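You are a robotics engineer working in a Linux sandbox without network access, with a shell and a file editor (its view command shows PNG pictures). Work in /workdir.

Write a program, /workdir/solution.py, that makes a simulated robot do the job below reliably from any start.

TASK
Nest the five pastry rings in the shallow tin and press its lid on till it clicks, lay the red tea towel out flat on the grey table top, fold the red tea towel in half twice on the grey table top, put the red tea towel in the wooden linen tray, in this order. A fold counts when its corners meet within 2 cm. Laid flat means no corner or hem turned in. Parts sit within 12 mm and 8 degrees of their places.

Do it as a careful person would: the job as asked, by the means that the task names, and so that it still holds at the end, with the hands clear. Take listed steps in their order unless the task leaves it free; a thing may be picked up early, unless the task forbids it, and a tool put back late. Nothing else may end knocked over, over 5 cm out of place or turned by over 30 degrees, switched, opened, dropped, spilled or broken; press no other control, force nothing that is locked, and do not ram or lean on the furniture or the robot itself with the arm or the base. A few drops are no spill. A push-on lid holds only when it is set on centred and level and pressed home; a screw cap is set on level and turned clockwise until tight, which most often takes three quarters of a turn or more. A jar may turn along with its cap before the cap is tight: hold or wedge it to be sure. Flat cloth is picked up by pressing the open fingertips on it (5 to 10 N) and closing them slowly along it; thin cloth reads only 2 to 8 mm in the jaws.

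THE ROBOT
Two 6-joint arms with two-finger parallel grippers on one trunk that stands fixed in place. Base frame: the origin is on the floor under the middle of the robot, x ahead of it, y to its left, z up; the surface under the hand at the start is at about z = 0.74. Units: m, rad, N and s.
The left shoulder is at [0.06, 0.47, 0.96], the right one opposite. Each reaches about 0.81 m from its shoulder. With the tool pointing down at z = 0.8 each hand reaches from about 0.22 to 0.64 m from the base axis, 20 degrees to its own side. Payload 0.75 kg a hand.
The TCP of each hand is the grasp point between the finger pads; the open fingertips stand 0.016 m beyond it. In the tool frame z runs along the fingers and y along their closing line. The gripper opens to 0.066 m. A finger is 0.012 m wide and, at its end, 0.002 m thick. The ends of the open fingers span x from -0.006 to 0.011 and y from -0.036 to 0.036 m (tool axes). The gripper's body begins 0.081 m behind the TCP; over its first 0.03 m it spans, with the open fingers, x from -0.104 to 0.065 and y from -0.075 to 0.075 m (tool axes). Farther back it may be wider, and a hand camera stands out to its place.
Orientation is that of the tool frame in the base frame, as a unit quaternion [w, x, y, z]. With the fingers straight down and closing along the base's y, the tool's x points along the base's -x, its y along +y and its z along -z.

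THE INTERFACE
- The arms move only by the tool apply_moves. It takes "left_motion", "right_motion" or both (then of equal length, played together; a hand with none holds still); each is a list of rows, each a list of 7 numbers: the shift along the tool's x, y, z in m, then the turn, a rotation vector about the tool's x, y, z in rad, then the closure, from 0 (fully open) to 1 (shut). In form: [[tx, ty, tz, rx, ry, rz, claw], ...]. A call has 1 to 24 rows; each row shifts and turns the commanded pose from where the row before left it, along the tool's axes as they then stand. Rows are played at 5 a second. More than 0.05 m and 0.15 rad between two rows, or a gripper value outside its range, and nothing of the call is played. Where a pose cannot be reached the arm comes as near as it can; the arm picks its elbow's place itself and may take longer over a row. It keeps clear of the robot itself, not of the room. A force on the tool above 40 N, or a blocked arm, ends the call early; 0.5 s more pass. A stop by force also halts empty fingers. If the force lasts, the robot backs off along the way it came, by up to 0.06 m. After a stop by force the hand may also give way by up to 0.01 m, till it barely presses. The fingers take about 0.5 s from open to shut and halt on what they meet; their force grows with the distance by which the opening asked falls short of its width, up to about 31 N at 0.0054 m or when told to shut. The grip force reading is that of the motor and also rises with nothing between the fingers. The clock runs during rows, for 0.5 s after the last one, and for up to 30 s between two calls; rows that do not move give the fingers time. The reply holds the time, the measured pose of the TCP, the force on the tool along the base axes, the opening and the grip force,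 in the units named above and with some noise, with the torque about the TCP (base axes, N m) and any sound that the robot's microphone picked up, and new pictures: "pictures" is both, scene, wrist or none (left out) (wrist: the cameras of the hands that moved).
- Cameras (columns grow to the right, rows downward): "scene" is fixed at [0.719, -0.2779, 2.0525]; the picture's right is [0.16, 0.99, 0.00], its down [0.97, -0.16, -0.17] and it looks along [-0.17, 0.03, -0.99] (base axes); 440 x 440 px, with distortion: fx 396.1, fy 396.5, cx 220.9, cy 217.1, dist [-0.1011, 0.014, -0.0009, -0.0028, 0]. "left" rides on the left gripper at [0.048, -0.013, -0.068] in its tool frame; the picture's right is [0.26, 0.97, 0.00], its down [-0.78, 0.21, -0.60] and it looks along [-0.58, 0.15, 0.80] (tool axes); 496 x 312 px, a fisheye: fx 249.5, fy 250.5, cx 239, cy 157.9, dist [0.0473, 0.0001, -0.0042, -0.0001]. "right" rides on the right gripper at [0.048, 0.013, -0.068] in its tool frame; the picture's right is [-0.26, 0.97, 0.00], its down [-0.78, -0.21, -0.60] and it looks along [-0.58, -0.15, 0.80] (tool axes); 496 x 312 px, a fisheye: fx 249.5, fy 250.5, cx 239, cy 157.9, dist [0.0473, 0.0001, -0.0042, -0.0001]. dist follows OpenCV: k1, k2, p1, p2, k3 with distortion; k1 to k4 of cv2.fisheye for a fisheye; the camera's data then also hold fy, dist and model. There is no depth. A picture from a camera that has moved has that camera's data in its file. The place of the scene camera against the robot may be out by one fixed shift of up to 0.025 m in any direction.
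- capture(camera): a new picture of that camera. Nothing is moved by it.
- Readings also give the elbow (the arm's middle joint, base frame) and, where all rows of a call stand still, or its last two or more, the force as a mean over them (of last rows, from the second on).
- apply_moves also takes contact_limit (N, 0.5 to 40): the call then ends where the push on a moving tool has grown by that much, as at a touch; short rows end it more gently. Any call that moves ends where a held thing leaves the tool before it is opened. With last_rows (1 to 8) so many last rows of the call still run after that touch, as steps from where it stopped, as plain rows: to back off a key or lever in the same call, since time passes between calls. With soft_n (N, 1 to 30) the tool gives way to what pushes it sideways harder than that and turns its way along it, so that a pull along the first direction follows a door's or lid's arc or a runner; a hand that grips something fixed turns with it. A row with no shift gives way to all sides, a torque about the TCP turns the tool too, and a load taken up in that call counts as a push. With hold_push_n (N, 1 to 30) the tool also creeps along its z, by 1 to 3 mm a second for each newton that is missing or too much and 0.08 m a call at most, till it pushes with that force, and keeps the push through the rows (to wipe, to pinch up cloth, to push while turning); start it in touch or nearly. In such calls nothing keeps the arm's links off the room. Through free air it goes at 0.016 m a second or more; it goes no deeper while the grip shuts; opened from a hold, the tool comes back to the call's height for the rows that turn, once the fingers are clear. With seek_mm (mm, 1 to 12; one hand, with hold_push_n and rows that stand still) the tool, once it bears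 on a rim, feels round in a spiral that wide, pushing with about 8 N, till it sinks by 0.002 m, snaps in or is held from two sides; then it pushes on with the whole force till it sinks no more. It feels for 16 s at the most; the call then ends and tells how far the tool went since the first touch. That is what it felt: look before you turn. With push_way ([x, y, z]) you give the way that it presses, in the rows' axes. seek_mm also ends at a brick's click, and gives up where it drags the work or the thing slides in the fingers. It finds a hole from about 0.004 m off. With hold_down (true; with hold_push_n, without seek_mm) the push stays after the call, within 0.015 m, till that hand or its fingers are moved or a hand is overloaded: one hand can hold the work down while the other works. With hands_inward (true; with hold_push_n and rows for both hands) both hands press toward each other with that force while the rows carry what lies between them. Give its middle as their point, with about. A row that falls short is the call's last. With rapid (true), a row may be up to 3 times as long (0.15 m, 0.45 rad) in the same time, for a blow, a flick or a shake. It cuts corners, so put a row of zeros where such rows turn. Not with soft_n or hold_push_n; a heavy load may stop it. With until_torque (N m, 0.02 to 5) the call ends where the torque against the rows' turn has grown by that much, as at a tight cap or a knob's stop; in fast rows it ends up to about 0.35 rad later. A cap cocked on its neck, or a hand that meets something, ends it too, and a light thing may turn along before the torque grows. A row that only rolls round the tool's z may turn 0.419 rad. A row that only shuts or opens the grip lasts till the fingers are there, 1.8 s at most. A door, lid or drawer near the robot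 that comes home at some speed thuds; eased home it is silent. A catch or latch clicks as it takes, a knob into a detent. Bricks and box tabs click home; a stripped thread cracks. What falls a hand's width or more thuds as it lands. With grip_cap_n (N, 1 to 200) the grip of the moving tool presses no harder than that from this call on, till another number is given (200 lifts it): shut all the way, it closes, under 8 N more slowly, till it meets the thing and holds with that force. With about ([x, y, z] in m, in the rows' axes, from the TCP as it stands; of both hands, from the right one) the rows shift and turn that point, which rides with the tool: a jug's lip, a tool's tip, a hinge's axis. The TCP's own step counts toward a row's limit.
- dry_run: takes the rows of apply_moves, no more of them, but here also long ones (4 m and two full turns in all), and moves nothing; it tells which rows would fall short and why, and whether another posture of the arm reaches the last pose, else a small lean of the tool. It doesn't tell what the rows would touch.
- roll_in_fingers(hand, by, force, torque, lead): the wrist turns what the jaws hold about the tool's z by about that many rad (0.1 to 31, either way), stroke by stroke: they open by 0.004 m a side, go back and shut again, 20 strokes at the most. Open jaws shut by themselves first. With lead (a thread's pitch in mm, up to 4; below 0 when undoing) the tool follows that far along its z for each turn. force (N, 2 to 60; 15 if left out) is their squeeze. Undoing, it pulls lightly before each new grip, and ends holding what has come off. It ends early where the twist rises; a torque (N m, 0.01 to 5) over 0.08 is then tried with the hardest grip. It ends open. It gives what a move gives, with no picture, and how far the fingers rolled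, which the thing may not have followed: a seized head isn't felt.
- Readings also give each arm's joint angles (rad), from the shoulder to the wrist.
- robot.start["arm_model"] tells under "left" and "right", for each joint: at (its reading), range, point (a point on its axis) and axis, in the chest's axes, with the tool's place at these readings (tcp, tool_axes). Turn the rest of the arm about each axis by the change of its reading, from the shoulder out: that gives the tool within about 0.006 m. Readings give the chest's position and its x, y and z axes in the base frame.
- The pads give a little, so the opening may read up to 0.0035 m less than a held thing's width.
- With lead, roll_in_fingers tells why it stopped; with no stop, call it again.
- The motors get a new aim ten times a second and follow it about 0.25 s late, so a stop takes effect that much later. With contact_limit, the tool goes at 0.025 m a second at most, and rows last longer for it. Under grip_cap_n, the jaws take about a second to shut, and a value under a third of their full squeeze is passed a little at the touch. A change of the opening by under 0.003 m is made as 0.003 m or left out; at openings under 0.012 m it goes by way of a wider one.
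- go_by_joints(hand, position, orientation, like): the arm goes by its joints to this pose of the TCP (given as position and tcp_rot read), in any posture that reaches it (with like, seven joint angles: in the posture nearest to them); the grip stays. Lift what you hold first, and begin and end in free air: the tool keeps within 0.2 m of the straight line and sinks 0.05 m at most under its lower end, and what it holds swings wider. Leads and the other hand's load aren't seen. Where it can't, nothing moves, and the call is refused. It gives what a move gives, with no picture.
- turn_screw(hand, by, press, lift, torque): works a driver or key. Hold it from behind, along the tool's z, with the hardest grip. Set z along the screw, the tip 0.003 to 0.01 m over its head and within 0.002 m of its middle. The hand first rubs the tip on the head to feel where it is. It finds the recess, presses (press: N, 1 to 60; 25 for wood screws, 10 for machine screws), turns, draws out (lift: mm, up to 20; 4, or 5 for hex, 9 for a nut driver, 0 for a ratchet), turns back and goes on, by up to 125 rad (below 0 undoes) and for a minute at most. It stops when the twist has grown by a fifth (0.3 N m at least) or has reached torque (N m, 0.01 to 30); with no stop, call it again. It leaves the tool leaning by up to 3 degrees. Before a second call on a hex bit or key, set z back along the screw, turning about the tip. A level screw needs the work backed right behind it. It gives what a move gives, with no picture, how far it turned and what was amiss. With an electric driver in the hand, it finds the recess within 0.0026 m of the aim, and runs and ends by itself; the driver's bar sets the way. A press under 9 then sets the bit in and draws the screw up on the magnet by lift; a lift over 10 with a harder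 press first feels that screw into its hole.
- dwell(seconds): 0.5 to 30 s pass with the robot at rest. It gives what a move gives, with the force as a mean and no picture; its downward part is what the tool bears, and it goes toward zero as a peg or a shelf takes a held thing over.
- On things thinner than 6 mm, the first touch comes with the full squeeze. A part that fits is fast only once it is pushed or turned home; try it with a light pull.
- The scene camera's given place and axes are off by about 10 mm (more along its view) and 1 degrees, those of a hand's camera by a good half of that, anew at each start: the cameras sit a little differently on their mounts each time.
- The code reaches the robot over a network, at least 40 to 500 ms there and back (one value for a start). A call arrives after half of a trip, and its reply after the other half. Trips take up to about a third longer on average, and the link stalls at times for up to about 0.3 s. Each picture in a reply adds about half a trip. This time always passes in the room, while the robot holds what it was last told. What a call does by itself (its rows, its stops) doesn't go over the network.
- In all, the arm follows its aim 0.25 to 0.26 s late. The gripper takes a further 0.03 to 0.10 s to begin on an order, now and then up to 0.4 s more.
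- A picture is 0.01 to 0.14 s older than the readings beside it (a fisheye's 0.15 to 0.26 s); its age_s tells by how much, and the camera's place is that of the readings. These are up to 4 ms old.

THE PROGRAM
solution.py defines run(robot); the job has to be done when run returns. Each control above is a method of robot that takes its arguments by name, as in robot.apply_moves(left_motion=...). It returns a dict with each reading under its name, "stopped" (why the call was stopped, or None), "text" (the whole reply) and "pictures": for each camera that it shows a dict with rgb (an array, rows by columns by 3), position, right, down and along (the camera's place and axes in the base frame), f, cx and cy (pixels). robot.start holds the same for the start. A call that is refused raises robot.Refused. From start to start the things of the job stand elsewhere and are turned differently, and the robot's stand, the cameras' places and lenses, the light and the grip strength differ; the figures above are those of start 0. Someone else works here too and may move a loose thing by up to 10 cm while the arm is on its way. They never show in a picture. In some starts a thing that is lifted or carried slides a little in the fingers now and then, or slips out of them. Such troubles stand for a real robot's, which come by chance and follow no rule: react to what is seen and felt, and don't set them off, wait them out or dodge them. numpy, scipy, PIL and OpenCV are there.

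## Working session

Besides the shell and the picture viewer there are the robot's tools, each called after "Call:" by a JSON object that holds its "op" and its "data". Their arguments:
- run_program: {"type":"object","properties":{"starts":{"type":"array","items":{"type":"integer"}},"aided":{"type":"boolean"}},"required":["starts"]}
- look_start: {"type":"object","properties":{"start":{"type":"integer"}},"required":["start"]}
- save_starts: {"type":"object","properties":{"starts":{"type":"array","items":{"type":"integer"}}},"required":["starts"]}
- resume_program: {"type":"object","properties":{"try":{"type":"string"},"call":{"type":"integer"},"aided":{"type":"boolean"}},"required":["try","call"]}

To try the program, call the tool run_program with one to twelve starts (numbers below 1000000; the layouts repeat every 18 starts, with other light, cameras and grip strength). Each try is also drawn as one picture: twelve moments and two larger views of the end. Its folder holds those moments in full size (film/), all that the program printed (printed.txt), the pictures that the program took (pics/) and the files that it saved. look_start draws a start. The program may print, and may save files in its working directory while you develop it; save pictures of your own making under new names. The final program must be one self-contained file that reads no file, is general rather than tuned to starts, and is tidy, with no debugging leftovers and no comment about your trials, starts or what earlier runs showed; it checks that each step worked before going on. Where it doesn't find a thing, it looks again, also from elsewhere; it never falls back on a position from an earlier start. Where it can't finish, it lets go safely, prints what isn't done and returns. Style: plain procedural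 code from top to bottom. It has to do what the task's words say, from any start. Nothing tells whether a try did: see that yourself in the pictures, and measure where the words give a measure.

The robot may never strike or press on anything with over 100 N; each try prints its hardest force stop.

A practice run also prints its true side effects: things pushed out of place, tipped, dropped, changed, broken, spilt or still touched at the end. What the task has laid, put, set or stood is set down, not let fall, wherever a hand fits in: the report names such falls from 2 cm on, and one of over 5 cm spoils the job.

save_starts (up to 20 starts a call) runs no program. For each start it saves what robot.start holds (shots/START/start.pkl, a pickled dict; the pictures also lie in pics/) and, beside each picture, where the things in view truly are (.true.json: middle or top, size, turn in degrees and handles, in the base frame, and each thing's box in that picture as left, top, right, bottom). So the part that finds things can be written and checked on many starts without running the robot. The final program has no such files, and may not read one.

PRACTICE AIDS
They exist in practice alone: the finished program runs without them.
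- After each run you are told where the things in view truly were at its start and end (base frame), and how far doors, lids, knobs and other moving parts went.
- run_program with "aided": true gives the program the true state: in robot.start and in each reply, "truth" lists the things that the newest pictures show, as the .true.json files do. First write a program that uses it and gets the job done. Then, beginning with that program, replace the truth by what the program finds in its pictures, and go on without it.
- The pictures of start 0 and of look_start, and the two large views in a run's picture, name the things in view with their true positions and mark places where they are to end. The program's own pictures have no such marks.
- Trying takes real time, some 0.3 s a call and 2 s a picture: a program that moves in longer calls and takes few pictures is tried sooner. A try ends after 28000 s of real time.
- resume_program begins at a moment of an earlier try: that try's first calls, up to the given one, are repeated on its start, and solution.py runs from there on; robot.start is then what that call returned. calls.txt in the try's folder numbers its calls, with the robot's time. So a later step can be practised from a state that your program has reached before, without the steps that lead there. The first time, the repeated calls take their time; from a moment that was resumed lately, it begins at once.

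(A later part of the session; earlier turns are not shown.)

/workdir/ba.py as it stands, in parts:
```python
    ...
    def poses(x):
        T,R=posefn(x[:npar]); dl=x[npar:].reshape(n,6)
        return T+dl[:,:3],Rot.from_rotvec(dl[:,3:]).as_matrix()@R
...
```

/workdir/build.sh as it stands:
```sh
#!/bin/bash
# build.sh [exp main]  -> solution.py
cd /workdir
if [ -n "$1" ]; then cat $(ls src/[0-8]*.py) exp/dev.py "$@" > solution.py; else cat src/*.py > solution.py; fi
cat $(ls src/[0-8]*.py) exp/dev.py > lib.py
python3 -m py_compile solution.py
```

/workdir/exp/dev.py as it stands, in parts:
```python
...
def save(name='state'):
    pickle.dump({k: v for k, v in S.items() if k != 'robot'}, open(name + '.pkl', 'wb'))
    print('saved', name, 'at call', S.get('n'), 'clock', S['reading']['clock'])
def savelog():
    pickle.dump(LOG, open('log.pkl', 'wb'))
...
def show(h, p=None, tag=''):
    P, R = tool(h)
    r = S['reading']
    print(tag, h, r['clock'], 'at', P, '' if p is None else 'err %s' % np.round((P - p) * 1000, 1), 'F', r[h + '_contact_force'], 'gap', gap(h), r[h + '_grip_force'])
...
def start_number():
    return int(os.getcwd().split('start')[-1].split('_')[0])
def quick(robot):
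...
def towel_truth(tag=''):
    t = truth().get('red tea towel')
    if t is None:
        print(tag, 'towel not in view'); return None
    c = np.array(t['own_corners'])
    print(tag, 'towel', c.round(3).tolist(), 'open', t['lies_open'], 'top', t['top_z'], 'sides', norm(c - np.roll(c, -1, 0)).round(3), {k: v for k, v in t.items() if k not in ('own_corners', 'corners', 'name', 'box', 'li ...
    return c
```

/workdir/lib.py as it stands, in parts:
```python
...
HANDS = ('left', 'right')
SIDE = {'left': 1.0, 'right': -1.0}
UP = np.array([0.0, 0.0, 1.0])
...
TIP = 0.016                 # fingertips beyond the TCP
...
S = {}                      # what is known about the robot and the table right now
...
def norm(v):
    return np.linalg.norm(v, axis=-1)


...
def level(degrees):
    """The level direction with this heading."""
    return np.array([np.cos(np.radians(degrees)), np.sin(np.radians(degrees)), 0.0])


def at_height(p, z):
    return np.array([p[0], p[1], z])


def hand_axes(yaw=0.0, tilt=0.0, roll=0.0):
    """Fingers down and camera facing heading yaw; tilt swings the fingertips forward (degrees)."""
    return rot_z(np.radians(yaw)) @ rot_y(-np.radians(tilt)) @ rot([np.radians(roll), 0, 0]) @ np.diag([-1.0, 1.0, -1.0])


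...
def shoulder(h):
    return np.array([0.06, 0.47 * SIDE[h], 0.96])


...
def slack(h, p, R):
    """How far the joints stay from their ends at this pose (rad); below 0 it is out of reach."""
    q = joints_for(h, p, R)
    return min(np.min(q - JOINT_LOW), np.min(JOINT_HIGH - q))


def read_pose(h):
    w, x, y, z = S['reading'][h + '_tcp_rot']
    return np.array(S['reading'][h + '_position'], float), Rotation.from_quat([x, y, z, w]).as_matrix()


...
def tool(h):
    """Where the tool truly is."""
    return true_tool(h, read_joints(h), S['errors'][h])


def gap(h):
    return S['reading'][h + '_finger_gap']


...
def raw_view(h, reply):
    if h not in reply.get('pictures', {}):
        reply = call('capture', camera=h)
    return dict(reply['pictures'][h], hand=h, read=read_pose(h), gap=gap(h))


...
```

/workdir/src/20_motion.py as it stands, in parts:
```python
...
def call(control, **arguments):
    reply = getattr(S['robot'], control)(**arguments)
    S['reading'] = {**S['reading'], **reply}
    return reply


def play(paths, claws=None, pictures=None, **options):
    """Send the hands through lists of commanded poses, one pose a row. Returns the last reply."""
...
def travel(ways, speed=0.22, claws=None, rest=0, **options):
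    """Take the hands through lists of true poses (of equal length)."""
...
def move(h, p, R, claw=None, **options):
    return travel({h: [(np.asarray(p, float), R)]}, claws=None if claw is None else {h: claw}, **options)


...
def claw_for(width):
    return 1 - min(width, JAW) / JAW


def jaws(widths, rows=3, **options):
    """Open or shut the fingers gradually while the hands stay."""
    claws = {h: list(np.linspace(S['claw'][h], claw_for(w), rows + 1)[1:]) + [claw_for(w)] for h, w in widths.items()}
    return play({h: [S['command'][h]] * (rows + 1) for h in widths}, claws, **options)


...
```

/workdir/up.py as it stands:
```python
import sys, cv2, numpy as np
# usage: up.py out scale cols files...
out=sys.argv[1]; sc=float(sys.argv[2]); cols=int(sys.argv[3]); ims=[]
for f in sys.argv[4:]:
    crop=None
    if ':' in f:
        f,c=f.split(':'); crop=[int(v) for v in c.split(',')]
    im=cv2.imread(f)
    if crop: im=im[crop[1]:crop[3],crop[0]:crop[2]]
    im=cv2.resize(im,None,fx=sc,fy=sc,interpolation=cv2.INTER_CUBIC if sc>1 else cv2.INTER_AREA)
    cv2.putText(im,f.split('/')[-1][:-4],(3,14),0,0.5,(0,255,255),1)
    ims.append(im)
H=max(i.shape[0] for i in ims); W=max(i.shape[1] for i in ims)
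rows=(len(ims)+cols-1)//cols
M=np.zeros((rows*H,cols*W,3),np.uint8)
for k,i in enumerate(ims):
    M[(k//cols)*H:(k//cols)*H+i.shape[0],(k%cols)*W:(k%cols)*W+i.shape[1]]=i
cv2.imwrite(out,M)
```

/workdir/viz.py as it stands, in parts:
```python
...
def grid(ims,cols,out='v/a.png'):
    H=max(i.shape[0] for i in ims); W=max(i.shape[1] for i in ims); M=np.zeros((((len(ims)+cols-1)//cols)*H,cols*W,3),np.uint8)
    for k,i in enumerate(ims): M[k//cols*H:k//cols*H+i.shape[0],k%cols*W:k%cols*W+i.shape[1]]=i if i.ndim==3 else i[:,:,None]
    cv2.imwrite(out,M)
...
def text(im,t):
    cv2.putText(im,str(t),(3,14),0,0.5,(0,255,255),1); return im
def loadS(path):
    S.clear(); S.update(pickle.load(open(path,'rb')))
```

View /workdir/v/a.png

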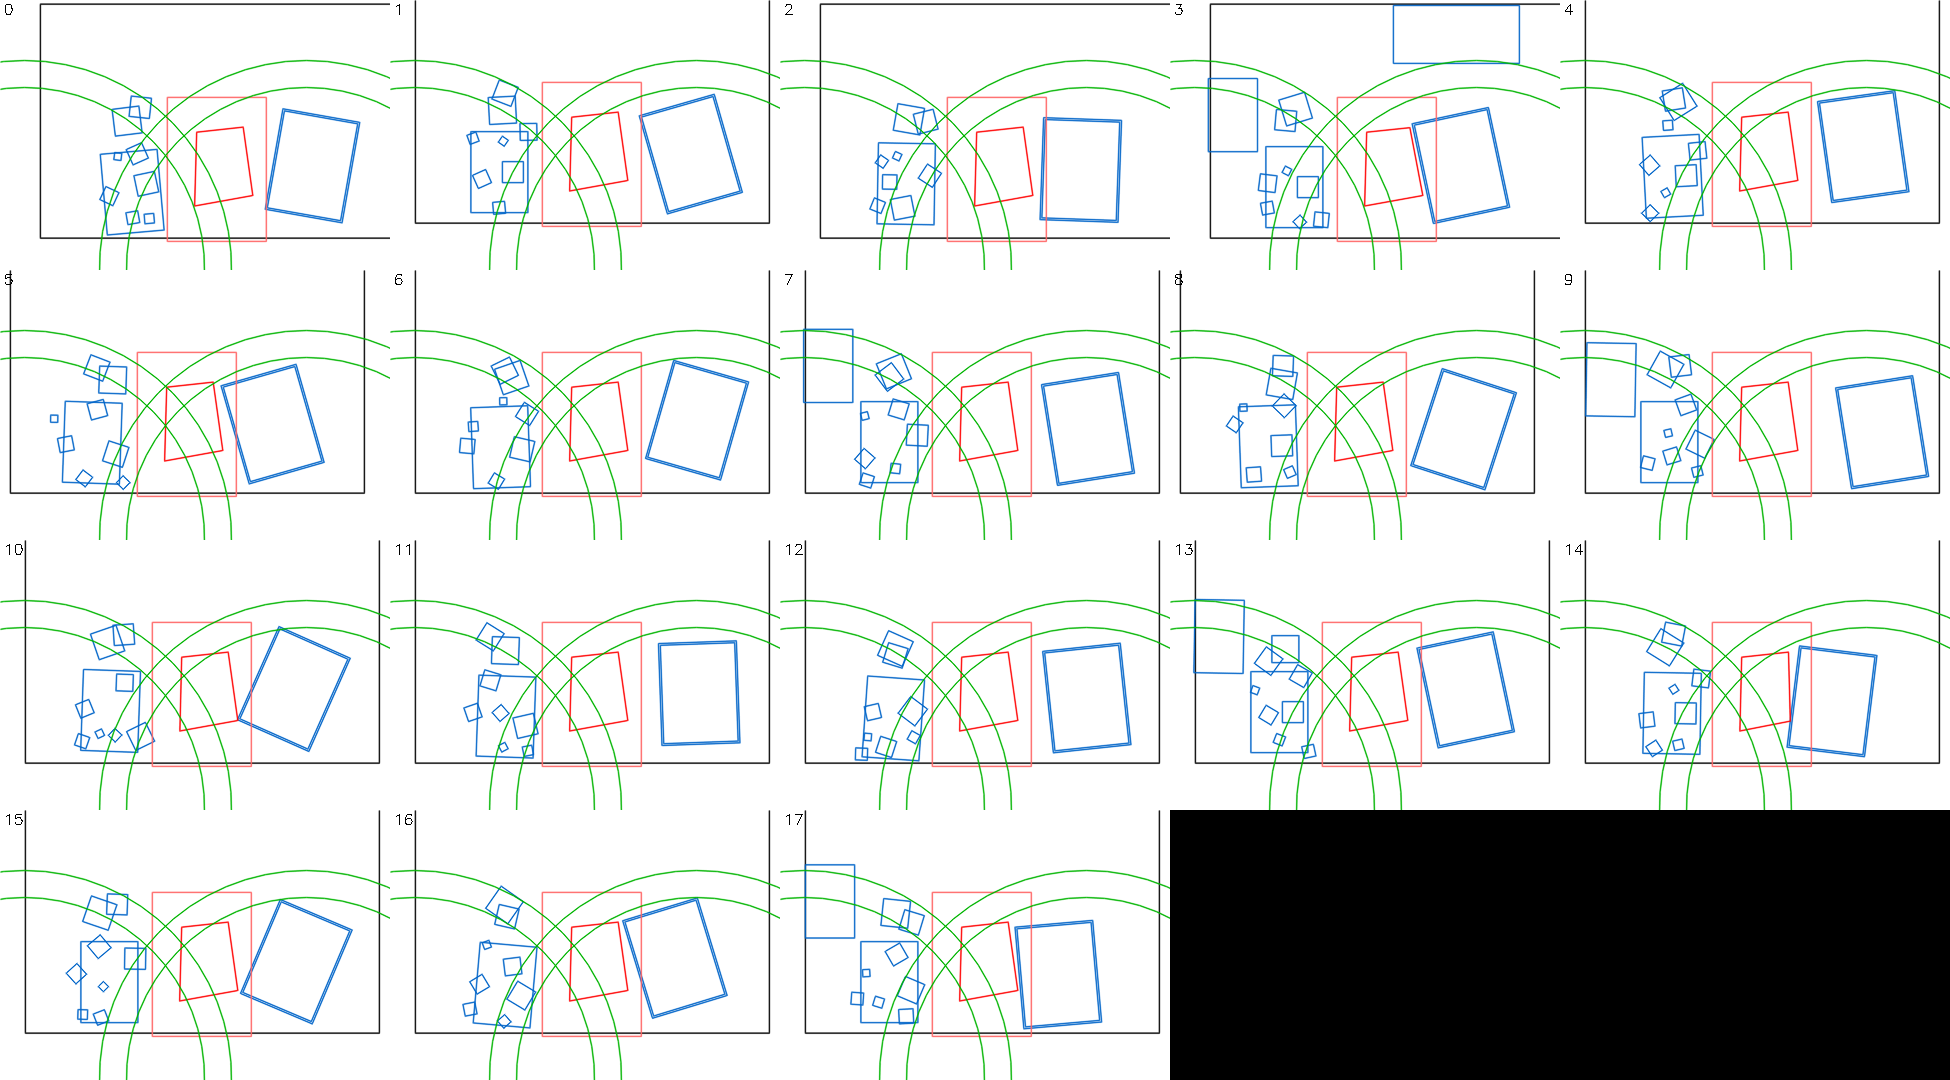

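```bash
cd /workdir && cat > exp/e6.py <<'E'
PAD = np.array([0.0035, 0, TIP])
def resync(h):
    p, R = read_pose(h)
    x, y, z, w = Rotation.from_matrix(R).as_quat()
    r = call('go_by_joints', hand=h, position=p.tolist(), orientation=[w, x, y, z])
    S['command'][h] = (p, R)
    return read_pose(h)[0] - p
def run(robot):
    quick(robot)
    st = start_number()
    h = 'right'
    V = {7: [(0.035, 6, 20, 0.025), (0.05, 6, 20, 0.035), (0.025, 4, 20, 0.025)], 12: [(0.035, 4, 45, 0.03), (0.035, 4, -45, 0.03), (0.035, 8, 45, 0.03)], 2: [(0.035, 2, 0, 0.03), (0.035, 4, 90, 0.03), (0.02, 4, 45, 0.02)]}[st]
    S['pics'] = []
    for width, force, yaw, inset in V:
        c = towel_truth('start')
        p = at_height(c[1] + inset * level(40), 0.744)
        R = hand_axes(yaw, 0)
        tcp = p - R @ PAD
        move(h, tcp + 0.06 * UP, R, claw_for(width))
        r = move(h, tcp + 0.004 * UP, R, speed=0.07, pictures='wrist'); S['pics'].append(raw_view(h, r))
        show(h, tcp, 'near')
        r = play({h: [S['command'][h]] * 6}, hold_push_n=force)
        show(h, tcp, 'push'); 
        r = play({h: [S['command'][h]] * 10}, {h: list(np.linspace(S['claw'][h], 1, 9)[1:]) + [1, 1]}, hold_push_n=force, pictures='wrist'); S['pics'].append(raw_view(h, r))
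        show(h, tcp, 'shut'); print(r['text'][:150])
        r = move(h, tcp + 0.04 * UP, R, speed=0.07, pictures='wrist'); S['pics'].append(raw_view(h, r))
        show(h, tcp + 0.04 * UP, 'lift')
        towel_truth()
        print('resync', resync(h))
        move(h, tcp + 0.004 * UP, R, speed=0.07)
        show(h, tcp + 0.004 * UP, 'down')
        jaws({h: width}, rows=1)
        r = move(h, tcp + 0.05 * UP, R, speed=0.1, pictures='wrist'); S['pics'].append(raw_view(h, r))
    save(); savelog()
E
./build.sh exp/e6.py
```

```text
(no output)
```

Call:
{"op": "run_program", "data": {"starts": [7,12,2], "aided": true}}

```text
start 7: the program ran to its end; ended at 72 s after 33 calls; force stops 0; side effects: none; picture: runs/009_start7/film.png
truly, at the start (base frame, m): shallow tin middle [0.401, 0.094, 0.759], turned -3.0 degrees; purple pastry ring middle [0.465, 0.269, 0.767], turned 14.0 degrees; blue pastry ring middle [0.29, 0.167, 0.767], turned -96.0 degrees; green pastry ring middle [0.25, 0.262, 0.767], turned -18.0 degrees; yellow pastry ring middle [0.323, 0.269, 0.767], turned -131.0 degrees; red pastry ring middle [0.487, 0.156, 0.767], turned 73.0 degrees; deep tin lid middle [0.595, 0.187, 0.775], turned 37.0 degrees; red tea towel middle [0.437, -0.121, 0.757], its own corners [[0.315, -0.047, 0.77], [0.35, -0.241, 0.741], [0.578, -0.209, 0.755], [0.561, -0.054, 0.741]], 25% lying open; grey table top top [0.598, -0.123, 0.74], turned -90.0 degrees; linen tray top [0.422, -0.475, 0.746], turned -81.0 degrees; pastry board middle [0.378, 0.187, 0.746], turned -90.0 degrees; wooden coaster middle [0.614, 0.172, 0.744], turned -68.0 degrees; wooden linen tray middle [0.422, -0.475, 0.757], turned -81.0 degrees; blue washing tub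 middle [0.632, 0.391, 0.772], turned -90.0 degrees
truly, at the end (base frame, m): shallow tin middle [0.401, 0.094, 0.759], turned -3.0 degrees; purple pastry ring middle [0.465, 0.269, 0.767], turned 14.0 degrees; blue pastry ring middle [0.29, 0.167, 0.767], turned -96.0 degrees; green pastry ring middle [0.25, 0.262, 0.767], turned -18.0 degrees; yellow pastry ring middle [0.323, 0.269, 0.767], turned -131.0 degrees; red pastry ring middle [0.487, 0.156, 0.767], turned 73.0 degrees; deep tin lid middle [0.595, 0.187, 0.775], turned 37.0 degrees; red tea towel middle [0.434, -0.124, 0.756], its own corners [[0.304, -0.036, 0.746], [0.351, -0.267, 0.741], [0.578, -0.209, 0.755], [0.561, -0.054, 0.741]], 29% lying open; grey table top top [0.598, -0.123, 0.74], turned -90.0 degrees; linen tray top [0.422, -0.475, 0.746], turned -81.0 degrees; pastry board middle [0.378, 0.187, 0.746], turned -90.0 degrees; wooden linen tray middle [0.422, -0.475, 0.757], turned -81.0 degrees; wooden coaster middle [0.614, 0.172, 0.744], turned -68.0 degrees; blue washing tub middle [0.632, 0.391, 0.772], turned -90.0 degrees
he tool; the commanded pose is now the measured one
lift right 17.6 at [ 0.3712 -0.2249  0.7887] err [ -1.2  -1.2 -11.3] F [-1.2, -0.3, -1.2] gap 0.0 19.4
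 towel [[0.303, -0.044, 0.754], [0.346, -0.242, 0.741], [0.578, -0.209, 0.755], [0.561, -0.054, 0.741]] open 0.26 top 0.796 sides [0.203 0.235 0.157 0.259] {}
resync [-0.0007 -0.0006 -0.0021]
down right 21.3 at [ 0.37   -0.2254  0.7606] err [-2.4 -1.7 -3.4] F [-1.9, -0.4, 10.4] gap 0.0 19.2
start towel [[0.303, -0.044, 0.754], [0.342, -0.242, 0.741], [0.578, -0.209, 0.755], [0.561, -0.054, 0.741]] open 0.26 top 0.796 sides [0.202 0.239 0.157 0.259] {}
near right 29.9 at [ 0.3687 -0.2212  0.7609] err [-3.4 -2.9  0.9] F [-0.9, 1.2, 10.7] gap 0.0499 0.1
push right 32.2 at [ 0.3687 -0.2214  0.7609] err [-3.4 -3.1  0.9] F [0.5, 2.0, 9.1] gap 0.05 0.5
shut right 36.7 at [ 0.3703 -0.2229  0.7607] err [-1.8 -4.6  0.7] F [1.8, 1.1, 8.9] gap 0.002 25.1
clock: 36.7
left_position: [0.387, 0.1553, 0.9583]
left_tcp_rot: [-0.006, 0.002, 1.0, 0.007]
left_contact_force: [0.4, -0.5, -0.3]
left_mean force: [0
lift right 39.2 at [ 0.3673 -0.2203  0.7976] err [-4.8 -2.  -2.4] F [-1.4, -2.3, -4.6] gap 0.002 24.5
 towel [[0.303, -0.04, 0.747], [0.351, -0.228, 0.778], [0.578, -0.209, 0.755], [0.561, -0.054, 0.741]] open 0.27 top 0.798 sides [0.196 0.229 0.157 0.258] {}
resync [-0.0013 -0.0007 -0.0024]
down right 43.2 at [ 0.3693 -0.2215  0.7606] err [-2.8 -3.2 -3.4] F [-1.6, 0.1, 11.5] gap 0.002 24.9
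start towel [[0.302, -0.039, 0.747], [0.352, -0.251, 0.741], [0.578, -0.209, 0.755], [0.561, -0.054, 0.741]] open 0.27 top 0.796 sides [0.218 0.23  0.157 0.26 ] {}
near right 51.7 at [ 0.3712 -0.2363  0.7609] err [-3.3 -2.5  0.9] F [-5.0, -3.1, 9.7] gap 0.0248 0.0
push right 54.0 at [ 0.3714 -0.2359  0.7609] err [-3.1 -2.2  0.9] F [-3.4, -3.5, 6.7] gap 0.0248 0.1
shut right 62.0 at [ 0.3717 -0.2326  0.7608] err [-2.7  1.1  0.8] F [-2.0, -0.6, 6.0] gap 0.0115 20.4
clock: 62.0
left_position: [0.387, 0.1553, 0.9585]
left_tcp_rot: [-0.006, 0.002, 1.0, 0.007]
left_contact_force: [0.5, -0.6, -0.3]
left_mean force: [0
lift right 64.5 at [ 0.3712 -0.2371  0.7977] err [-3.2 -3.4 -2.3] F [-1.0, -0.1, -4.3] gap 0.0022 24.8
 towel [[0.303, -0.038, 0.747], [0.356, -0.252, 0.77], [0.578, -0.209, 0.755], [0.561, -0.054, 0.741]] open 0.28 top 0.796 sides [0.222 0.227 0.157 0.259] {}
resync [-0.0002 -0.0008 -0.0019]
down right 68.5 at [ 0.371  -0.235   0.7611] err [-3.4 -1.3 -2.9] F [0.8, -1.4, 9.6] gap 0.002 24.8
saved state at call 27 clock 72.0

start 12: the program ran to its end; ended at 68 s after 33 calls; force stops 0; side effects: none; picture: runs/009_start12/film.png
truly, at the start (base frame, m): shallow tin middle [0.381, 0.109, 0.759], turned 143.0 degrees; purple pastry ring middle [0.295, 0.259, 0.767], turned -95.0 degrees; blue pastry ring middle [0.294, 0.105, 0.767], turned 61.0 degrees; green pastry ring middle [0.239, 0.279, 0.763], turned -2.0 degrees; yellow pastry ring middle [0.378, 0.242, 0.767], turned 103.0 degrees; red pastry ring middle [0.262, 0.198, 0.767], turned 162.0 degrees; deep tin lid middle [0.567, 0.167, 0.775], turned -17.0 degrees; red tea towel middle [0.437, -0.121, 0.757], its own corners [[0.315, -0.047, 0.77], [0.35, -0.241, 0.741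], [0.578, -0.209, 0.755], [0.561, -0.054, 0.741]], 25% lying open; grey table top top [0.598, -0.123, 0.74], turned -90.0 degrees; linen tray top [0.424, -0.471, 0.746], turned -84.0 degrees; pastry board middle [0.357, 0.174, 0.746], turned -94.0 degrees; wooden coaster middle [0.59, 0.167, 0.744], turned -114.0 degrees
truly, at the end (base frame, m): shallow tin middle [0.381, 0.109, 0.759], turned 143.0 degrees; purple pastry ring middle [0.295, 0.259, 0.767], turned -95.0 degrees; blue pastry ring middle [0.294, 0.105, 0.767], turned 61.0 degrees; green pastry ring middle [0.239, 0.279, 0.763], turned -2.0 degrees; yellow pastry ring middle [0.378, 0.242, 0.767], turned 103.0 degrees; red pastry ring middle [0.262, 0.198, 0.767], turned 162.0 degrees; deep tin lid middle [0.567, 0.167, 0.775], turned -17.0 degrees; red tea towel middle [0.433, -0.124, 0.756], its own corners [[0.305, -0.031, 0.746], [0.334, -0.264, 0.745], [0.58, -0.21, 0.754], [0.561, -0.054, 0.741]], 29% lying open; grey table top top [0.598, -0.123, 0.74], turned -90.0 degrees; linen tray top [0.424, -0.471, 0.746], turned -84.0 degrees; wooden linen tray middle [0.424, -0.471, 0.757], turned -84.0 degrees; pastry board middle [0.357, 0.174, 0.746], turned -94.0 degrees; wooden coaster middle [0.59, 0.167, 0.744], turned -114.0 degrees
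[1.1 0.2 3.7] F [0.7, -0.9, -4.8] gap 0.0018 25.9
 towel [[0.303, -0.039, 0.747], [0.358, -0.241, 0.802], [0.578, -0.209, 0.755], [0.561, -0.054, 0.741]] open 0.26 top 0.809 sides [0.216 0.227 0.157 0.259] {}
resync [-0.0009 -0.001  -0.0022]
down right 14.0 at [ 0.3703 -0.2235  0.7563] err [-5.2 -4.3 -7.7] F [1.0, -0.4, 4.6] gap 0.0018 25.9
start towel [[0.304, -0.034, 0.746], [0.338, -0.25, 0.743], [0.578, -0.209, 0.755], [0.561, -0.054, 0.741]] open 0.27 top 0.796 sides [0.219 0.244 0.157 0.258] {}
near right 23.0 at [ 0.3584 -0.2361  0.7572] err [-5.1 -2.9 -2.8] F [0.7, 1.5, 4.4] gap 0.0347 0.1
push right 24.8 at [ 0.3589 -0.2358  0.7565] err [-4.5 -2.6 -3.5] F [-0.6, 1.3, 7.5] gap 0.0346 0.0
shut right 32.4 at [ 0.3598 -0.2356  0.7566] err [-3.6 -2.4 -3.4] F [0.9, 0.5, 6.3] gap 0.0 3.1
clock: 32.4
left_position: [0.3331, 0.1172, 1.0233]
left_tcp_rot: [-0.008, 0.002, 1.0, 0.009]
left_contact_force: [0.5, 0.1, -0.2]
left_mean force: [0
lift right 34.4 at [ 0.3616 -0.235   0.7958] err [-1.9 -1.9 -4.2] F [1.9, 0.4, -4.4] gap 0.0 3.0
 towel [[0.305, -0.033, 0.746], [0.319, -0.256, 0.741], [0.58, -0.21, 0.754], [0.561, -0.054, 0.741]] open 0.29 top 0.796 sides [0.223 0.265 0.158 0.257] {}
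resync [-0.001  -0.0007 -0.002 ]
down right 37.0 at [ 0.3591 -0.2379  0.757 ] err [-4.4 -4.7 -7. ] F [-0.9, -0.9, 2.9] gap 0.0 2.5
start towel [[0.305, -0.033, 0.746], [0.332, -0.255, 0.741], [0.58, -0.21, 0.754], [0.561, -0.054, 0.741]] open 0.28 top 0.796 sides [0.224 0.252 0.158 0.257] {}
near right 46.0 at [ 0.3517 -0.2375  0.7578] err [-5.8 -4.2 -2.2] F [1.3, -0.2, 3.5] gap 0.035 0.0
push right 47.8 at [ 0.3526 -0.2364  0.7563] err [-4.8 -3.2 -3.7] F [0.8, -0.6, 9.5] gap 0.035 0.0
shut right 60.2 at [ 0.3523 -0.2341  0.7564] err [-5.2 -0.8 -3.6] F [-0.1, 1.7, 13.0] gap 0.0019 4.0
clock: 60.2
left_position: [0.3331, 0.1172, 1.0233]
left_tcp_rot: [-0.008, 0.002, 1.0, 0.009]
left_contact_force: [-0.1, -0.2, 0.5]
left_mean force: [
a move fell short: stopped in row 5 (right hand): the held thing left the tool; the commanded pose is now the measured one
lift right 62.2 at [ 0.351  -0.2354  0.7852] err [ -6.5  -2.2 -14.8] F [-1.3, -0.3, 0.3] gap 0.0006 0.0
 towel [[0.305, -0.031, 0.746], [0.33, -0.259, 0.751], [0.58, -0.21, 0.754], [0.561, -0.054, 0.741]] open 0.29 top 0.796 sides [0.229 0.255 0.158 0.257] {}
resync [-0.0006 -0.0004 -0.002 ]
down right 64.7 at [ 0.3544 -0.2348  0.7584] err [-3.  -1.6 -5.6] F [-4.4, -2.7, 3.2] gap 0.0006 0.0
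saved state at call 27 clock 67.7

start 2: the program ran to its end; ended at 62 s after 33 calls; force stops 0; side effects: none; picture: runs/009_start2/film.png
truly, at the start (base frame, m): shallow tin middle [0.259, 0.143, 0.759], turned 101.0 degrees; purple pastry ring middle [0.431, 0.161, 0.767], turned -24.0 degrees; blue pastry ring middle [0.413, 0.212, 0.767], turned 146.0 degrees; green pastry ring middle [0.266, 0.226, 0.767], turned 68.0 degrees; yellow pastry ring middle [0.345, 0.186, 0.767], turned -91.0 degrees; red pastry ring middle [0.366, 0.052, 0.767], turned 147.0 degrees; deep tin lid middle [0.546, 0.066, 0.773], turned -76.0 degrees; red tea towel middle [0.387, -0.171, 0.757], its own corners [[0.265, -0.097, 0.77], [0.3, -0.291, 0.741], [0.528, -0.259, 0.755], [0.511, -0.104, 0.741]], 25% lying open; grey table top top [0.548, -0.173, 0.74], turned -90.0 degrees; linen tray top [0.385, -0.451, 0.746], turned -92.0 degrees; wooden linen tray middle [0.385, -0.451, 0.757], turned -92.0 degrees; pastry board middle [0.339, 0.131, 0.746], turned -91.0 degrees; wooden coaster middle [0.554, 0.122, 0.744], turned -100.0 degrees
truly, at the end (base frame, m): shallow tin middle [0.259, 0.143, 0.759], turned 101.0 degrees; purple pastry ring middle [0.431, 0.161, 0.767], turned -24.0 degrees; blue pastry ring middle [0.413, 0.212, 0.767], turned 146.0 degrees; green pastry ring middle [0.266, 0.226, 0.767], turned 68.0 degrees; yellow pastry ring middle [0.345, 0.186, 0.767], turned -91.0 degrees; red pastry ring middle [0.366, 0.052, 0.767], turned 147.0 degrees; deep tin lid middle [0.546, 0.066, 0.773], turned -76.0 degrees; red tea towel middle [0.385, -0.172, 0.756], its own corners [[0.254, -0.083, 0.746], [0.293, -0.307, 0.741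], [0.529, -0.259, 0.755], [0.511, -0.104, 0.741]], 28% lying open; grey table top top [0.548, -0.173, 0.74], turned -90.0 degrees; linen tray top [0.385, -0.452, 0.746], turned -92.0 degrees; wooden linen tray middle [0.385, -0.452, 0.757], turned -92.0 degrees; pastry board middle [0.339, 0.131, 0.746], turned -91.0 degrees; wooden coaster middle [0.554, 0.122, 0.744], turned -100.0 degrees
 1.0, 0.011]
left_contact_force: [0.3, 0.8, 0.4]
left_mean force: [-0
lift right 12.6 at [ 0.3309 -0.271   0.7973] err [ 4.4  0.8 -2.7] F [4.1, 2.6, -4.3] gap 0.0019 33.0
 towel [[0.254, -0.087, 0.747], [0.313, -0.272, 0.781], [0.528, -0.259, 0.755], [0.511, -0.104, 0.741]] open 0.26 top 0.8 sides [0.197 0.217 0.157 0.258] {}
resync [-0.0011 -0.0012 -0.0016]
down right 15.6 at [ 0.3198 -0.2757  0.7579] err [-6.7 -4.  -6.1] F [0.3, -0.2, 3.6] gap 0.0019 33.2
start towel [[0.253, -0.086, 0.746], [0.294, -0.288, 0.741], [0.528, -0.259, 0.755], [0.511, -0.104, 0.741]] open 0.27 top 0.796 sides [0.206 0.236 0.157 0.259] {}
near right 25.0 at [ 0.3111 -0.2704  0.7583] err [-5.9 -5.2 -1.7] F [-0.6, -1.6, 5.0] gap 0.035 0.0
push right 26.8 at [ 0.3113 -0.2705  0.758 ] err [-5.6 -5.3 -2. ] F [-1.6, -2.2, 7.5] gap 0.0348 0.0
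shut right 30.3 at [ 0.3122 -0.2704  0.7574] err [-4.8 -5.2 -2.6] F [-1.7, -0.6, 6.3] gap 0.0 25.4
clock: 30.3
left_position: [0.2845, 0.0557, 1.0836]
left_tcp_rot: [-0.004, 0.001, 1.0, 0.011]
left_contact_force: [0.3, 1.1, 0.2]
left_mean force: [0.
lift right 32.3 at [ 0.3131 -0.2682  0.7962] err [-3.8 -3.  -3.8] F [-0.5, -1.3, -5.4] gap 0.0 25.8
 towel [[0.253, -0.086, 0.746], [0.275, -0.294, 0.741], [0.529, -0.259, 0.755], [0.511, -0.104, 0.741]] open 0.28 top 0.796 sides [0.209 0.257 0.157 0.259] {}
resync [-0.0005 -0.0005 -0.0013]
down right 35.3 at [ 0.3136 -0.2697  0.7591] err [-3.4 -4.5 -4.9] F [1.9, 1.1, 3.4] gap 0.0 25.6
start towel [[0.253, -0.085, 0.746], [0.295, -0.301, 0.741], [0.529, -0.26, 0.755], [0.511, -0.104, 0.741]] open 0.28 top 0.796 sides [0.22  0.238 0.158 0.259] {}
near right 43.4 at [ 0.3108 -0.2881  0.76  ] err [-2.  -2.4  0. ] F [-0.7, -1.4, 3.0] gap 0.02 0.0
push right 45.3 at [ 0.3113 -0.2876  0.7575] err [-1.5 -1.9 -2.5] F [-1.6, -2.8, 8.6] gap 0.02 0.1
shut right 53.7 at [ 0.3116 -0.286   0.7575] err [-1.2 -0.3 -2.5] F [-0.6, 0.3, 7.1] gap 0.0014 0.1
clock: 53.7
left_position: [0.2844, 0.0556, 1.0835]
left_tcp_rot: [-0.004, 0.001, 1.0, 0.011]
left_contact_force: [0.4, -0.6, -0.2]
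left_mean force: [
lift right 55.6 at [ 0.3097 -0.2895  0.7949] err [-3.1 -3.8 -5.1] F [1.1, -1.5, -5.3] gap 0.0 25.6
 towel [[0.254, -0.084, 0.746], [0.299, -0.31, 0.741], [0.529, -0.259, 0.755], [0.511, -0.104, 0.741]] open 0.28 top 0.796 sides [0.23  0.236 0.157 0.258] {}
resync [-0.0005 -0.0007 -0.001 ]
down right 58.5 at [ 0.3072 -0.2884  0.759 ] err [-5.6 -2.8 -5. ] F [0.8, -0.4, 2.1] gap 0.0 26.1
saved state at call 27 clock 61.6
```

```bash
cd /workdir && cat >> exp/dev.py <<'E'
import builtins, sys
def print(*a, **k):
    if os.path.basename(os.path.dirname(os.getcwd())) == 'runs':
        with open('out.txt', 'a') as f: builtins.print('[%s]' % S.get('reading', {}).get('clock', 0), *a, file=f)
    else:
        builtins.print(*a, **k)
E
cat > t24.py <<'E'
from viz import *
ims=[]
for st in (7,12,2):
    loadS(f'runs/009_start{st}/state.pkl')
    for k in range(3):
        for j in range(3):
            v=S['pics'][4*k+j]; ims.append(text(cv2.resize(v['rgb'][20:190,130:390,::-1],None,fx=0.84,fy=0.84),f"{st} {k} gap {v['gap']*1000:.1f}"))
grid(ims,9)
E
python3 t24.py; for s in 7 12 2; do grep -E '^(near|push|shut|lift)' runs/009_start$s/printed.txt | cut -c1-130; done
```

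```text
near right 5.2 at [ 0.3726 -0.224   0.7647] err [ 0.2 -0.3  4.7] F [2.8, 1.2, 4.2] gap 0.0349 0.1
push right 7.4 at [ 0.3736 -0.223   0.7609] err [1.2 0.7 0.9] F [-1.2, -2.0, 9.8] gap 0.0349 0.1
shut right 15.1 at [ 0.3726 -0.2208  0.7609] err [0.1 2.9 0.9] F [-0.5, 0.7, 8.4] gap 0.0031 4.0
lift right 17.6 at [ 0.3712 -0.2249  0.7887] err [ -1.2  -1.2 -11.3] F [-1.2, -0.3, -1.2] gap 0.0 19.4
near right 29.9 at [ 0.3687 -0.2212  0.7609] err [-3.4 -2.9  0.9] F [-0.9, 1.2, 10.7] gap 0.0499 0.1
push right 32.2 at [ 0.3687 -0.2214  0.7609] err [-3.4 -3.1  0.9] F [0.5, 2.0, 9.1] gap 0.05 0.5
shut right 36.7 at [ 0.3703 -0.2229  0.7607] err [-1.8 -4.6  0.7] F [1.8, 1.1, 8.9] gap 0.002 25.1
lift right 39.2 at [ 0.3673 -0.2203  0.7976] err [-4.8 -2.  -2.4] F [-1.4, -2.3, -4.6] gap 0.002 24.5
near right 51.7 at [ 0.3712 -0.2363  0.7609] err [-3.3 -2.5  0.9] F [-5.0, -3.1, 9.7] gap 0.0248 0.0
push right 54.0 at [ 0.3714 -0.2359  0.7609] err [-3.1 -2.2  0.9] F [-3.4, -3.5, 6.7] gap 0.0248 0.1
shut right 62.0 at [ 0.3717 -0.2326  0.7608] err [-2.7  1.1  0.8] F [-2.0, -0.6, 6.0] gap 0.0115 20.4
lift right 64.5 at [ 0.3712 -0.2371  0.7977] err [-3.2 -3.4 -2.3] F [-1.0, -0.1, -4.3] gap 0.0022 24.8
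near right 4.6 at [ 0.3753 -0.2192  0.7645] err [-0.2  0.1  4.5] F [0.7, 1.2, 2.5] gap 0.035 0.2
push right 6.4 at [ 0.3756 -0.2195  0.756 ] err [ 0.2 -0.2 -4. ] F [-2.5, -1.6, 11.1] gap 0.035 0.3
shut right 9.3 at [ 0.3751 -0.2192  0.7562] err [-0.3  0.1 -3.8] F [0.5, -0.2, 2.4] gap 0.0069 0.2
lift right 11.3 at [ 0.3765 -0.2191  0.8037] err [1.1 0.2 3.7] F [0.7, -0.9, -4.8] gap 0.0018 25.9
near right 23.0 at [ 0.3584 -0.2361  0.7572] err [-5.1 -2.9 -2.8] F [0.7, 1.5, 4.4] gap 0.0347 0.1
push right 24.8 at [ 0.3589 -0.2358  0.7565] err [-4.5 -2.6 -3.5] F [-0.6, 1.3, 7.5] gap 0.0346 0.0
shut right 32.4 at [ 0.3598 -0.2356  0.7566] err [-3.6 -2.4 -3.4] F [0.9, 0.5, 6.3] gap 0.0 3.1
lift right 34.4 at [ 0.3616 -0.235   0.7958] err [-1.9 -1.9 -4.2] F [1.9, 0.4, -4.4] gap 0.0 3.0
near right 46.0 at [ 0.3517 -0.2375  0.7578] err [-5.8 -4.2 -2.2] F [1.3, -0.2, 3.5] gap 0.035 0.0
push right 47.8 at [ 0.3526 -0.2364  0.7563] err [-4.8 -3.2 -3.7] F [0.8, -0.6, 9.5] gap 0.035 0.0
shut right 60.2 at [ 0.3523 -0.2341  0.7564] err [-5.2 -0.8 -3.6] F [-0.1, 1.7, 13.0] gap 0.0019 4.0
lift right 62.2 at [ 0.351  -0.2354  0.7852] err [ -6.5  -2.2 -14.8] F [-1.3, -0.3, 0.3] gap 0.0006 0.0
near right 4.4 at [ 0.3263 -0.2716  0.7643] err [-0.2  0.1  4.3] F [1.2, 1.2, 3.3] gap 0.035 0.0
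push right 6.3 at [ 0.3264 -0.2719  0.7597] err [-0.1 -0.2 -0.3] F [0.8, 1.0, 3.5] gap 0.035 0.1
shut right 10.6 at [ 0.3271 -0.2728  0.7574] err [ 0.6 -1.1 -2.6] F [0.0, -0.3, 6.7] gap 0.0019 32.9
lift right 12.6 at [ 0.3309 -0.271   0.7973] err [ 4.4  0.8 -2.7] F [4.1, 2.6, -4.3] gap 0.0019 33.0
near right 25.0 at [ 0.3111 -0.2704  0.7583] err [-5.9 -5.2 -1.7] F [-0.6, -1.6, 5.0] gap 0.035 0.0
push right 26.8 at [ 0.3113 -0.2705  0.758 ] err [-5.6 -5.3 -2. ] F [-1.6, -2.2, 7.5] gap 0.0348 0.0
shut right 30.3 at [ 0.3122 -0.2704  0.7574] err [-4.8 -5.2 -2.6] F [-1.7, -0.6, 6.3] gap 0.0 25.4
lift right 32.3 at [ 0.3131 -0.2682  0.7962] err [-3.8 -3.  -3.8] F [-0.5, -1.3, -5.4] gap 0.0 25.8
near right 43.4 at [ 0.3108 -0.2881  0.76  ] err [-2.  -2.4  0. ] F [-0.7, -1.4, 3.0] gap 0.02 0.0
push right 45.3 at [ 0.3113 -0.2876  0.7575] err [-1.5 -1.9 -2.5] F [-1.6, -2.8, 8.6] gap 0.02 0.1
shut right 53.7 at [ 0.3116 -0.286   0.7575] err [-1.2 -0.3 -2.5] F [-0.6, 0.3, 7.1] gap 0.0014 0.1
lift right 55.6 at [ 0.3097 -0.2895  0.7949] err [-3.1 -3.8 -5.1] F [1.1, -1.5, -5.3] gap 0.0 25.6
```

View /workdir/v/a.png

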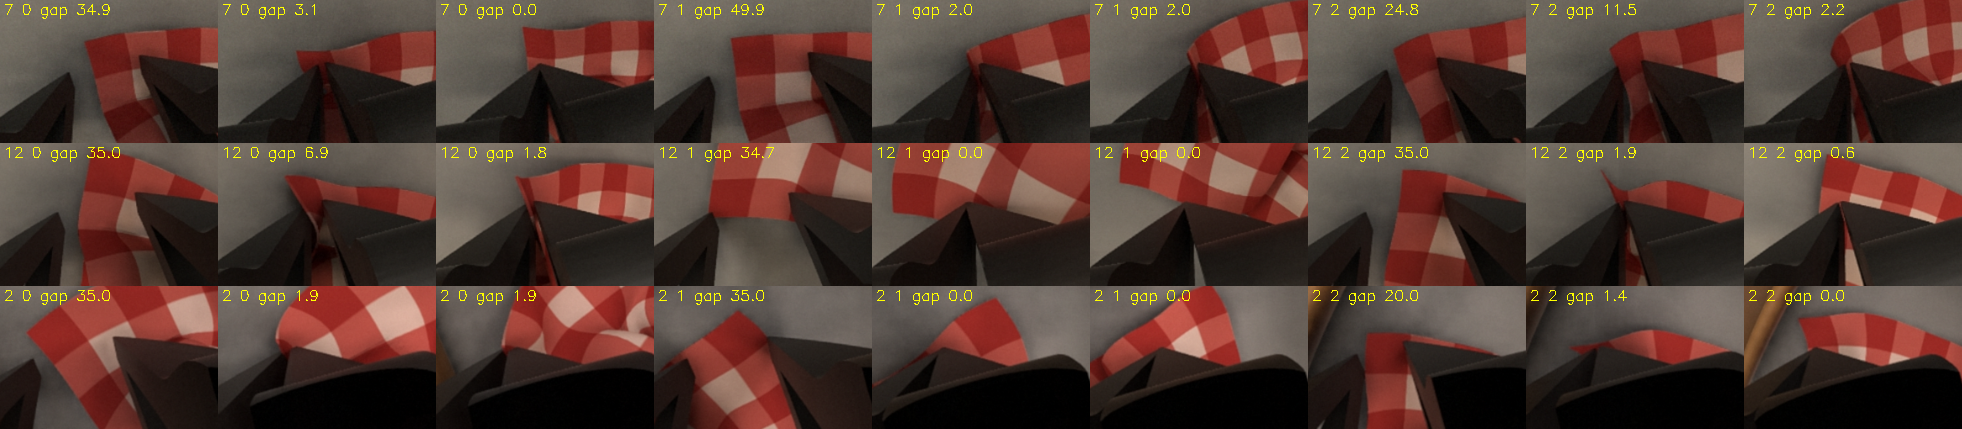

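```bash
cd /workdir
cat > exp/cloth0.py <<'E'
PAD = np.array([0.0035, 0, TIP])
def lift_force(h):
    return S['reading'][h + '_contact_force'][2]
def press_down(h, p, R, force):
    give = 0.0002 + 0.003 * norm((p - shoulder(h))[:2]) ** 2
    aim = p + 0.004 * UP
    for _ in range(8):
        move(h, aim, R, speed=0.07)
        missing = force + 3.5 - lift_force(h)
        if missing < 1.5: break
        aim = aim - UP * min(missing * give, 0.008)
    return aim
def pinch(h, p, R, width=0.058, force=6, steps=5):
    tcp = p - R @ PAD
    move(h, tcp + 0.06 * UP, R, claw_for(width))
    aim = press_down(h, tcp, R, force)
    show(h, tcp, 'press')
    claws = [claw_for(w) for w in np.linspace(width, 0.013, steps)[1:]] + [1, 1, 1]
    c = S['command'][h]
    r = play({h: [(c[0] + 0.0002 * (k % 2) * UP, c[1]) for k in range(len(claws))]}, {h: claws}, pictures='wrist')
    S.setdefault('pics', []).append(raw_view(h, r))
    show(h, tcp, 'shut')
    r = move(h, at_height(tcp, tool(h)[0][2] + 0.025), R, speed=0.08, pictures='wrist')
    S['pics'].append(raw_view(h, r))
    show(h, tcp, 'lifted')
    return gap(h) > 0.001
def both(x, y, z, half, tilt, yaw, **kw):
    return {h: (np.array([x, y + SIDE[h] * half, z]), hand_axes(-SIDE[h] * yaw, tilt)) for h in HANDS}
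def along(poses, **kw):
    for p in poses:
        if min(slack(h, *p[h]) for h in HANDS) < 0: print('slack', [(slack(h, *p[h]).round(2), p[h][0]) for h in HANDS])
    r = travel({h: [p[h] for p in poses] for h in HANDS}, **kw)
    for h in HANDS: show(h, poses[-1][h][0], 'along')
    return r
E
cat > exp/e7.py <<'E'
def run(robot):
    quick(robot)
    c = towel_truth('start')
    print(pinch('left', at_height(c[0] + [0.025, -0.025, 0], 0.744), hand_axes(-25, 15)))
    c = towel_truth()
    print(pinch('right', at_height(c[1] + 0.036 * level(50), 0.744), hand_axes(15, 0)))
    y = -0.13
    along([both(0.34, y, 0.9, 0.11, 20, 25), both(0.35, y, 1.05, 0.12, 30, 35), both(0.36, y, 1.29, 0.125, 65, 40)])
    towel_truth()
    for half in (0.135, 0.145):
        along([both(0.36, y, 1.29, half, 65, 40)], speed=0.05, pictures='both')
        towel_truth()
    save(); savelog()
E
./build.sh exp/cloth0.py exp/e7.py
```

```text
(no output)
```

Call:
{"op": "run_program", "data": {"starts": [7], "aided": true}}

```text
start 7: the program ran to its end; ended at 50 s after 20 calls; force stops 0; side effects: gingham is still touched; picture: runs/010_start7/film.png
truly, at the start (base frame, m): shallow tin middle [0.401, 0.094, 0.759], turned -3.0 degrees; purple pastry ring middle [0.465, 0.269, 0.767], turned 14.0 degrees; blue pastry ring middle [0.29, 0.167, 0.767], turned -96.0 degrees; green pastry ring middle [0.25, 0.262, 0.767], turned -18.0 degrees; yellow pastry ring middle [0.323, 0.269, 0.767], turned -131.0 degrees; red pastry ring middle [0.487, 0.156, 0.767], turned 73.0 degrees; deep tin lid middle [0.595, 0.187, 0.775], turned 37.0 degrees; red tea towel middle [0.437, -0.121, 0.757], its own corners [[0.315, -0.047, 0.77], [0.35, -0.241, 0.741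], [0.578, -0.209, 0.755], [0.561, -0.054, 0.741]], 25% lying open; grey table top top [0.598, -0.123, 0.74], turned -90.0 degrees; linen tray top [0.422, -0.475, 0.746], turned -81.0 degrees; pastry board middle [0.378, 0.187, 0.746], turned -90.0 degrees; wooden coaster middle [0.614, 0.172, 0.744], turned -68.0 degrees; wooden linen tray middle [0.422, -0.475, 0.757], turned -81.0 degrees; blue washing tub middle [0.632, 0.391, 0.772], turned -90.0 degrees
truly, at the end (base frame, m): shallow tin middle [0.401, 0.094, 0.759], turned -3.0 degrees; purple pastry ring middle [0.465, 0.269, 0.767], turned 14.0 degrees; blue pastry ring middle [0.29, 0.167, 0.767], turned -96.0 degrees; green pastry ring middle [0.25, 0.262, 0.767], turned -18.0 degrees; yellow pastry ring middle [0.323, 0.269, 0.767], turned -131.0 degrees; red pastry ring middle [0.487, 0.156, 0.767], turned 73.0 degrees; deep tin lid middle [0.595, 0.187, 0.775], turned 37.0 degrees; red tea towel middle [0.386, -0.097, 1.127], its own corners [[0.359, 0.02, 1.249], [0.35, -0.282, 1.273], [0.391, -0.2, 0.859], [0.368, 0.014, 0.919]], 11% lying open; grey table top top [0.598, -0.123, 0.74], turned -90.0 degrees; linen tray top [0.422, -0.475, 0.746], turned -81.0 degrees
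```

```bash
cd /workdir && cut -c1-200 runs/010_start7/out.txt; tail -3 runs/010_start7/calls.txt
```

```text
[0.0] start towel [[0.315, -0.047, 0.77], [0.35, -0.241, 0.741], [0.578, -0.209, 0.755], [0.561, -0.054, 0.741]] open 0.25 top 0.796 sides [0.199 0.231 0.157 0.248] {}
[8.8] press left 8.8 at [ 0.3427 -0.0752  0.7647] err [ 3.4 -3.5  4.3] F [0.5, 1.2, 9.1] gap 0.058 0.1
[12.3] shut left 12.3 at [ 0.3418 -0.0768  0.7654] err [ 2.4 -5.1  5. ] F [2.2, -5.6, 10.3] gap 0.0034 25.0
[14.8] lifted left 14.8 at [ 0.34   -0.0689  0.7914] err [ 0.7  2.8 31.1] F [5.5, -15.1, -4.5] gap 0.0031 25.3
[14.8] True
[14.8]  towel [[0.316, -0.05, 0.774], [0.343, -0.248, 0.741], [0.58, -0.211, 0.754], [0.561, -0.054, 0.741]] open 0.26 top 0.798 sides [0.203 0.24  0.159 0.247] {}
[23.4] press right 23.4 at [ 0.3731 -0.2169  0.7605] err [3.6 2.6 0.5] F [1.9, 0.9, 11.7] gap 0.0578 0.2
[36.5] shut right 36.5 at [ 0.3729 -0.216   0.7608] err [3.3 3.6 0.8] F [1.4, 2.1, 11.1] gap 0.0043 7.1
[38.8] lifted right 38.8 at [ 0.369  -0.2214  0.7886] err [-0.5 -1.9 28.6] F [-0.2, -0.3, -5.2] gap 0.0029 3.7
[38.8] True
[43.1] along left 43.1 at [ 0.3601 -0.0101  1.2819] err [ 0.1 -5.1 -8.1] F [-0.3, -0.3, -2.1] gap 0.0031 25.1
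[43.1] along right 43.1 at [ 0.3622 -0.2547  1.2872] err [ 2.2  0.3 -2.8] F [-3.3, 0.1, -6.4] gap 0.0029 3.5
[43.1]  towel [[0.365, -0.002, 1.246], [0.355, -0.262, 1.276], [0.356, -0.213, 0.859], [0.353, 0.004, 0.92]] open 0.12 top 1.303 sides [0.262 0.42  0.225 0.326] {}
[45.5] along left 45.5 at [0.356  0.0039 1.2884] err [-4.  -1.1 -1.6] F [3.9, -12.8, 7.6] gap 0.0031 24.9
[45.5] along right 45.5 at [ 0.357  -0.2665  1.2861] err [-3.  -1.5 -3.9] F [0.6, 3.7, 1.1] gap 0.0029 3.9
[45.5]  towel [[0.361, 0.012, 1.252], [0.35, -0.274, 1.275], [0.389, -0.201, 0.861], [0.372, 0.017, 0.924]] open 0.12 top 1.309 sides [0.287 0.422 0.228 0.328] {}
[48.3] along left 48.3 at [0.3532 0.0109 1.2849] err [-6.8 -4.1 -5.1] F [1.0, -7.1, -0.6] gap 0.0031 24.9
[48.3] along right 48.3 at [ 0.3572 -0.2738  1.287 ] err [-2.8  1.2 -3. ] F [-0.2, 3.5, -5.8] gap 0.0034 5.0
[48.3]  towel [[0.359, 0.02, 1.249], [0.35, -0.282, 1.273], [0.389, -0.201, 0.859], [0.368, 0.016, 0.919]] open 0.11 top 1.307 sides [0.303 0.424 0.226 0.33 ] {}
[48.3] saved state at call 15 clock 48.3
18 46.5 s capture
19 48.3 s apply_moves
20 49.2 s capture
```

```bash
cd /workdir && ls runs/010_start7/pics | tail -12 | tr '\n' ' '; f=$(ls runs/010_start7/pics/*.png | tail -4); python3 up.py v/a.png 1.3 4 $f
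```

```text
022_scene.json 022_scene.png 023_scene.json 023_scene.png 024_left.json 024_left.png 024_right.json 024_right.png 024_scene.json 024_scene.png 025_scene.json 025_scene.png 
```

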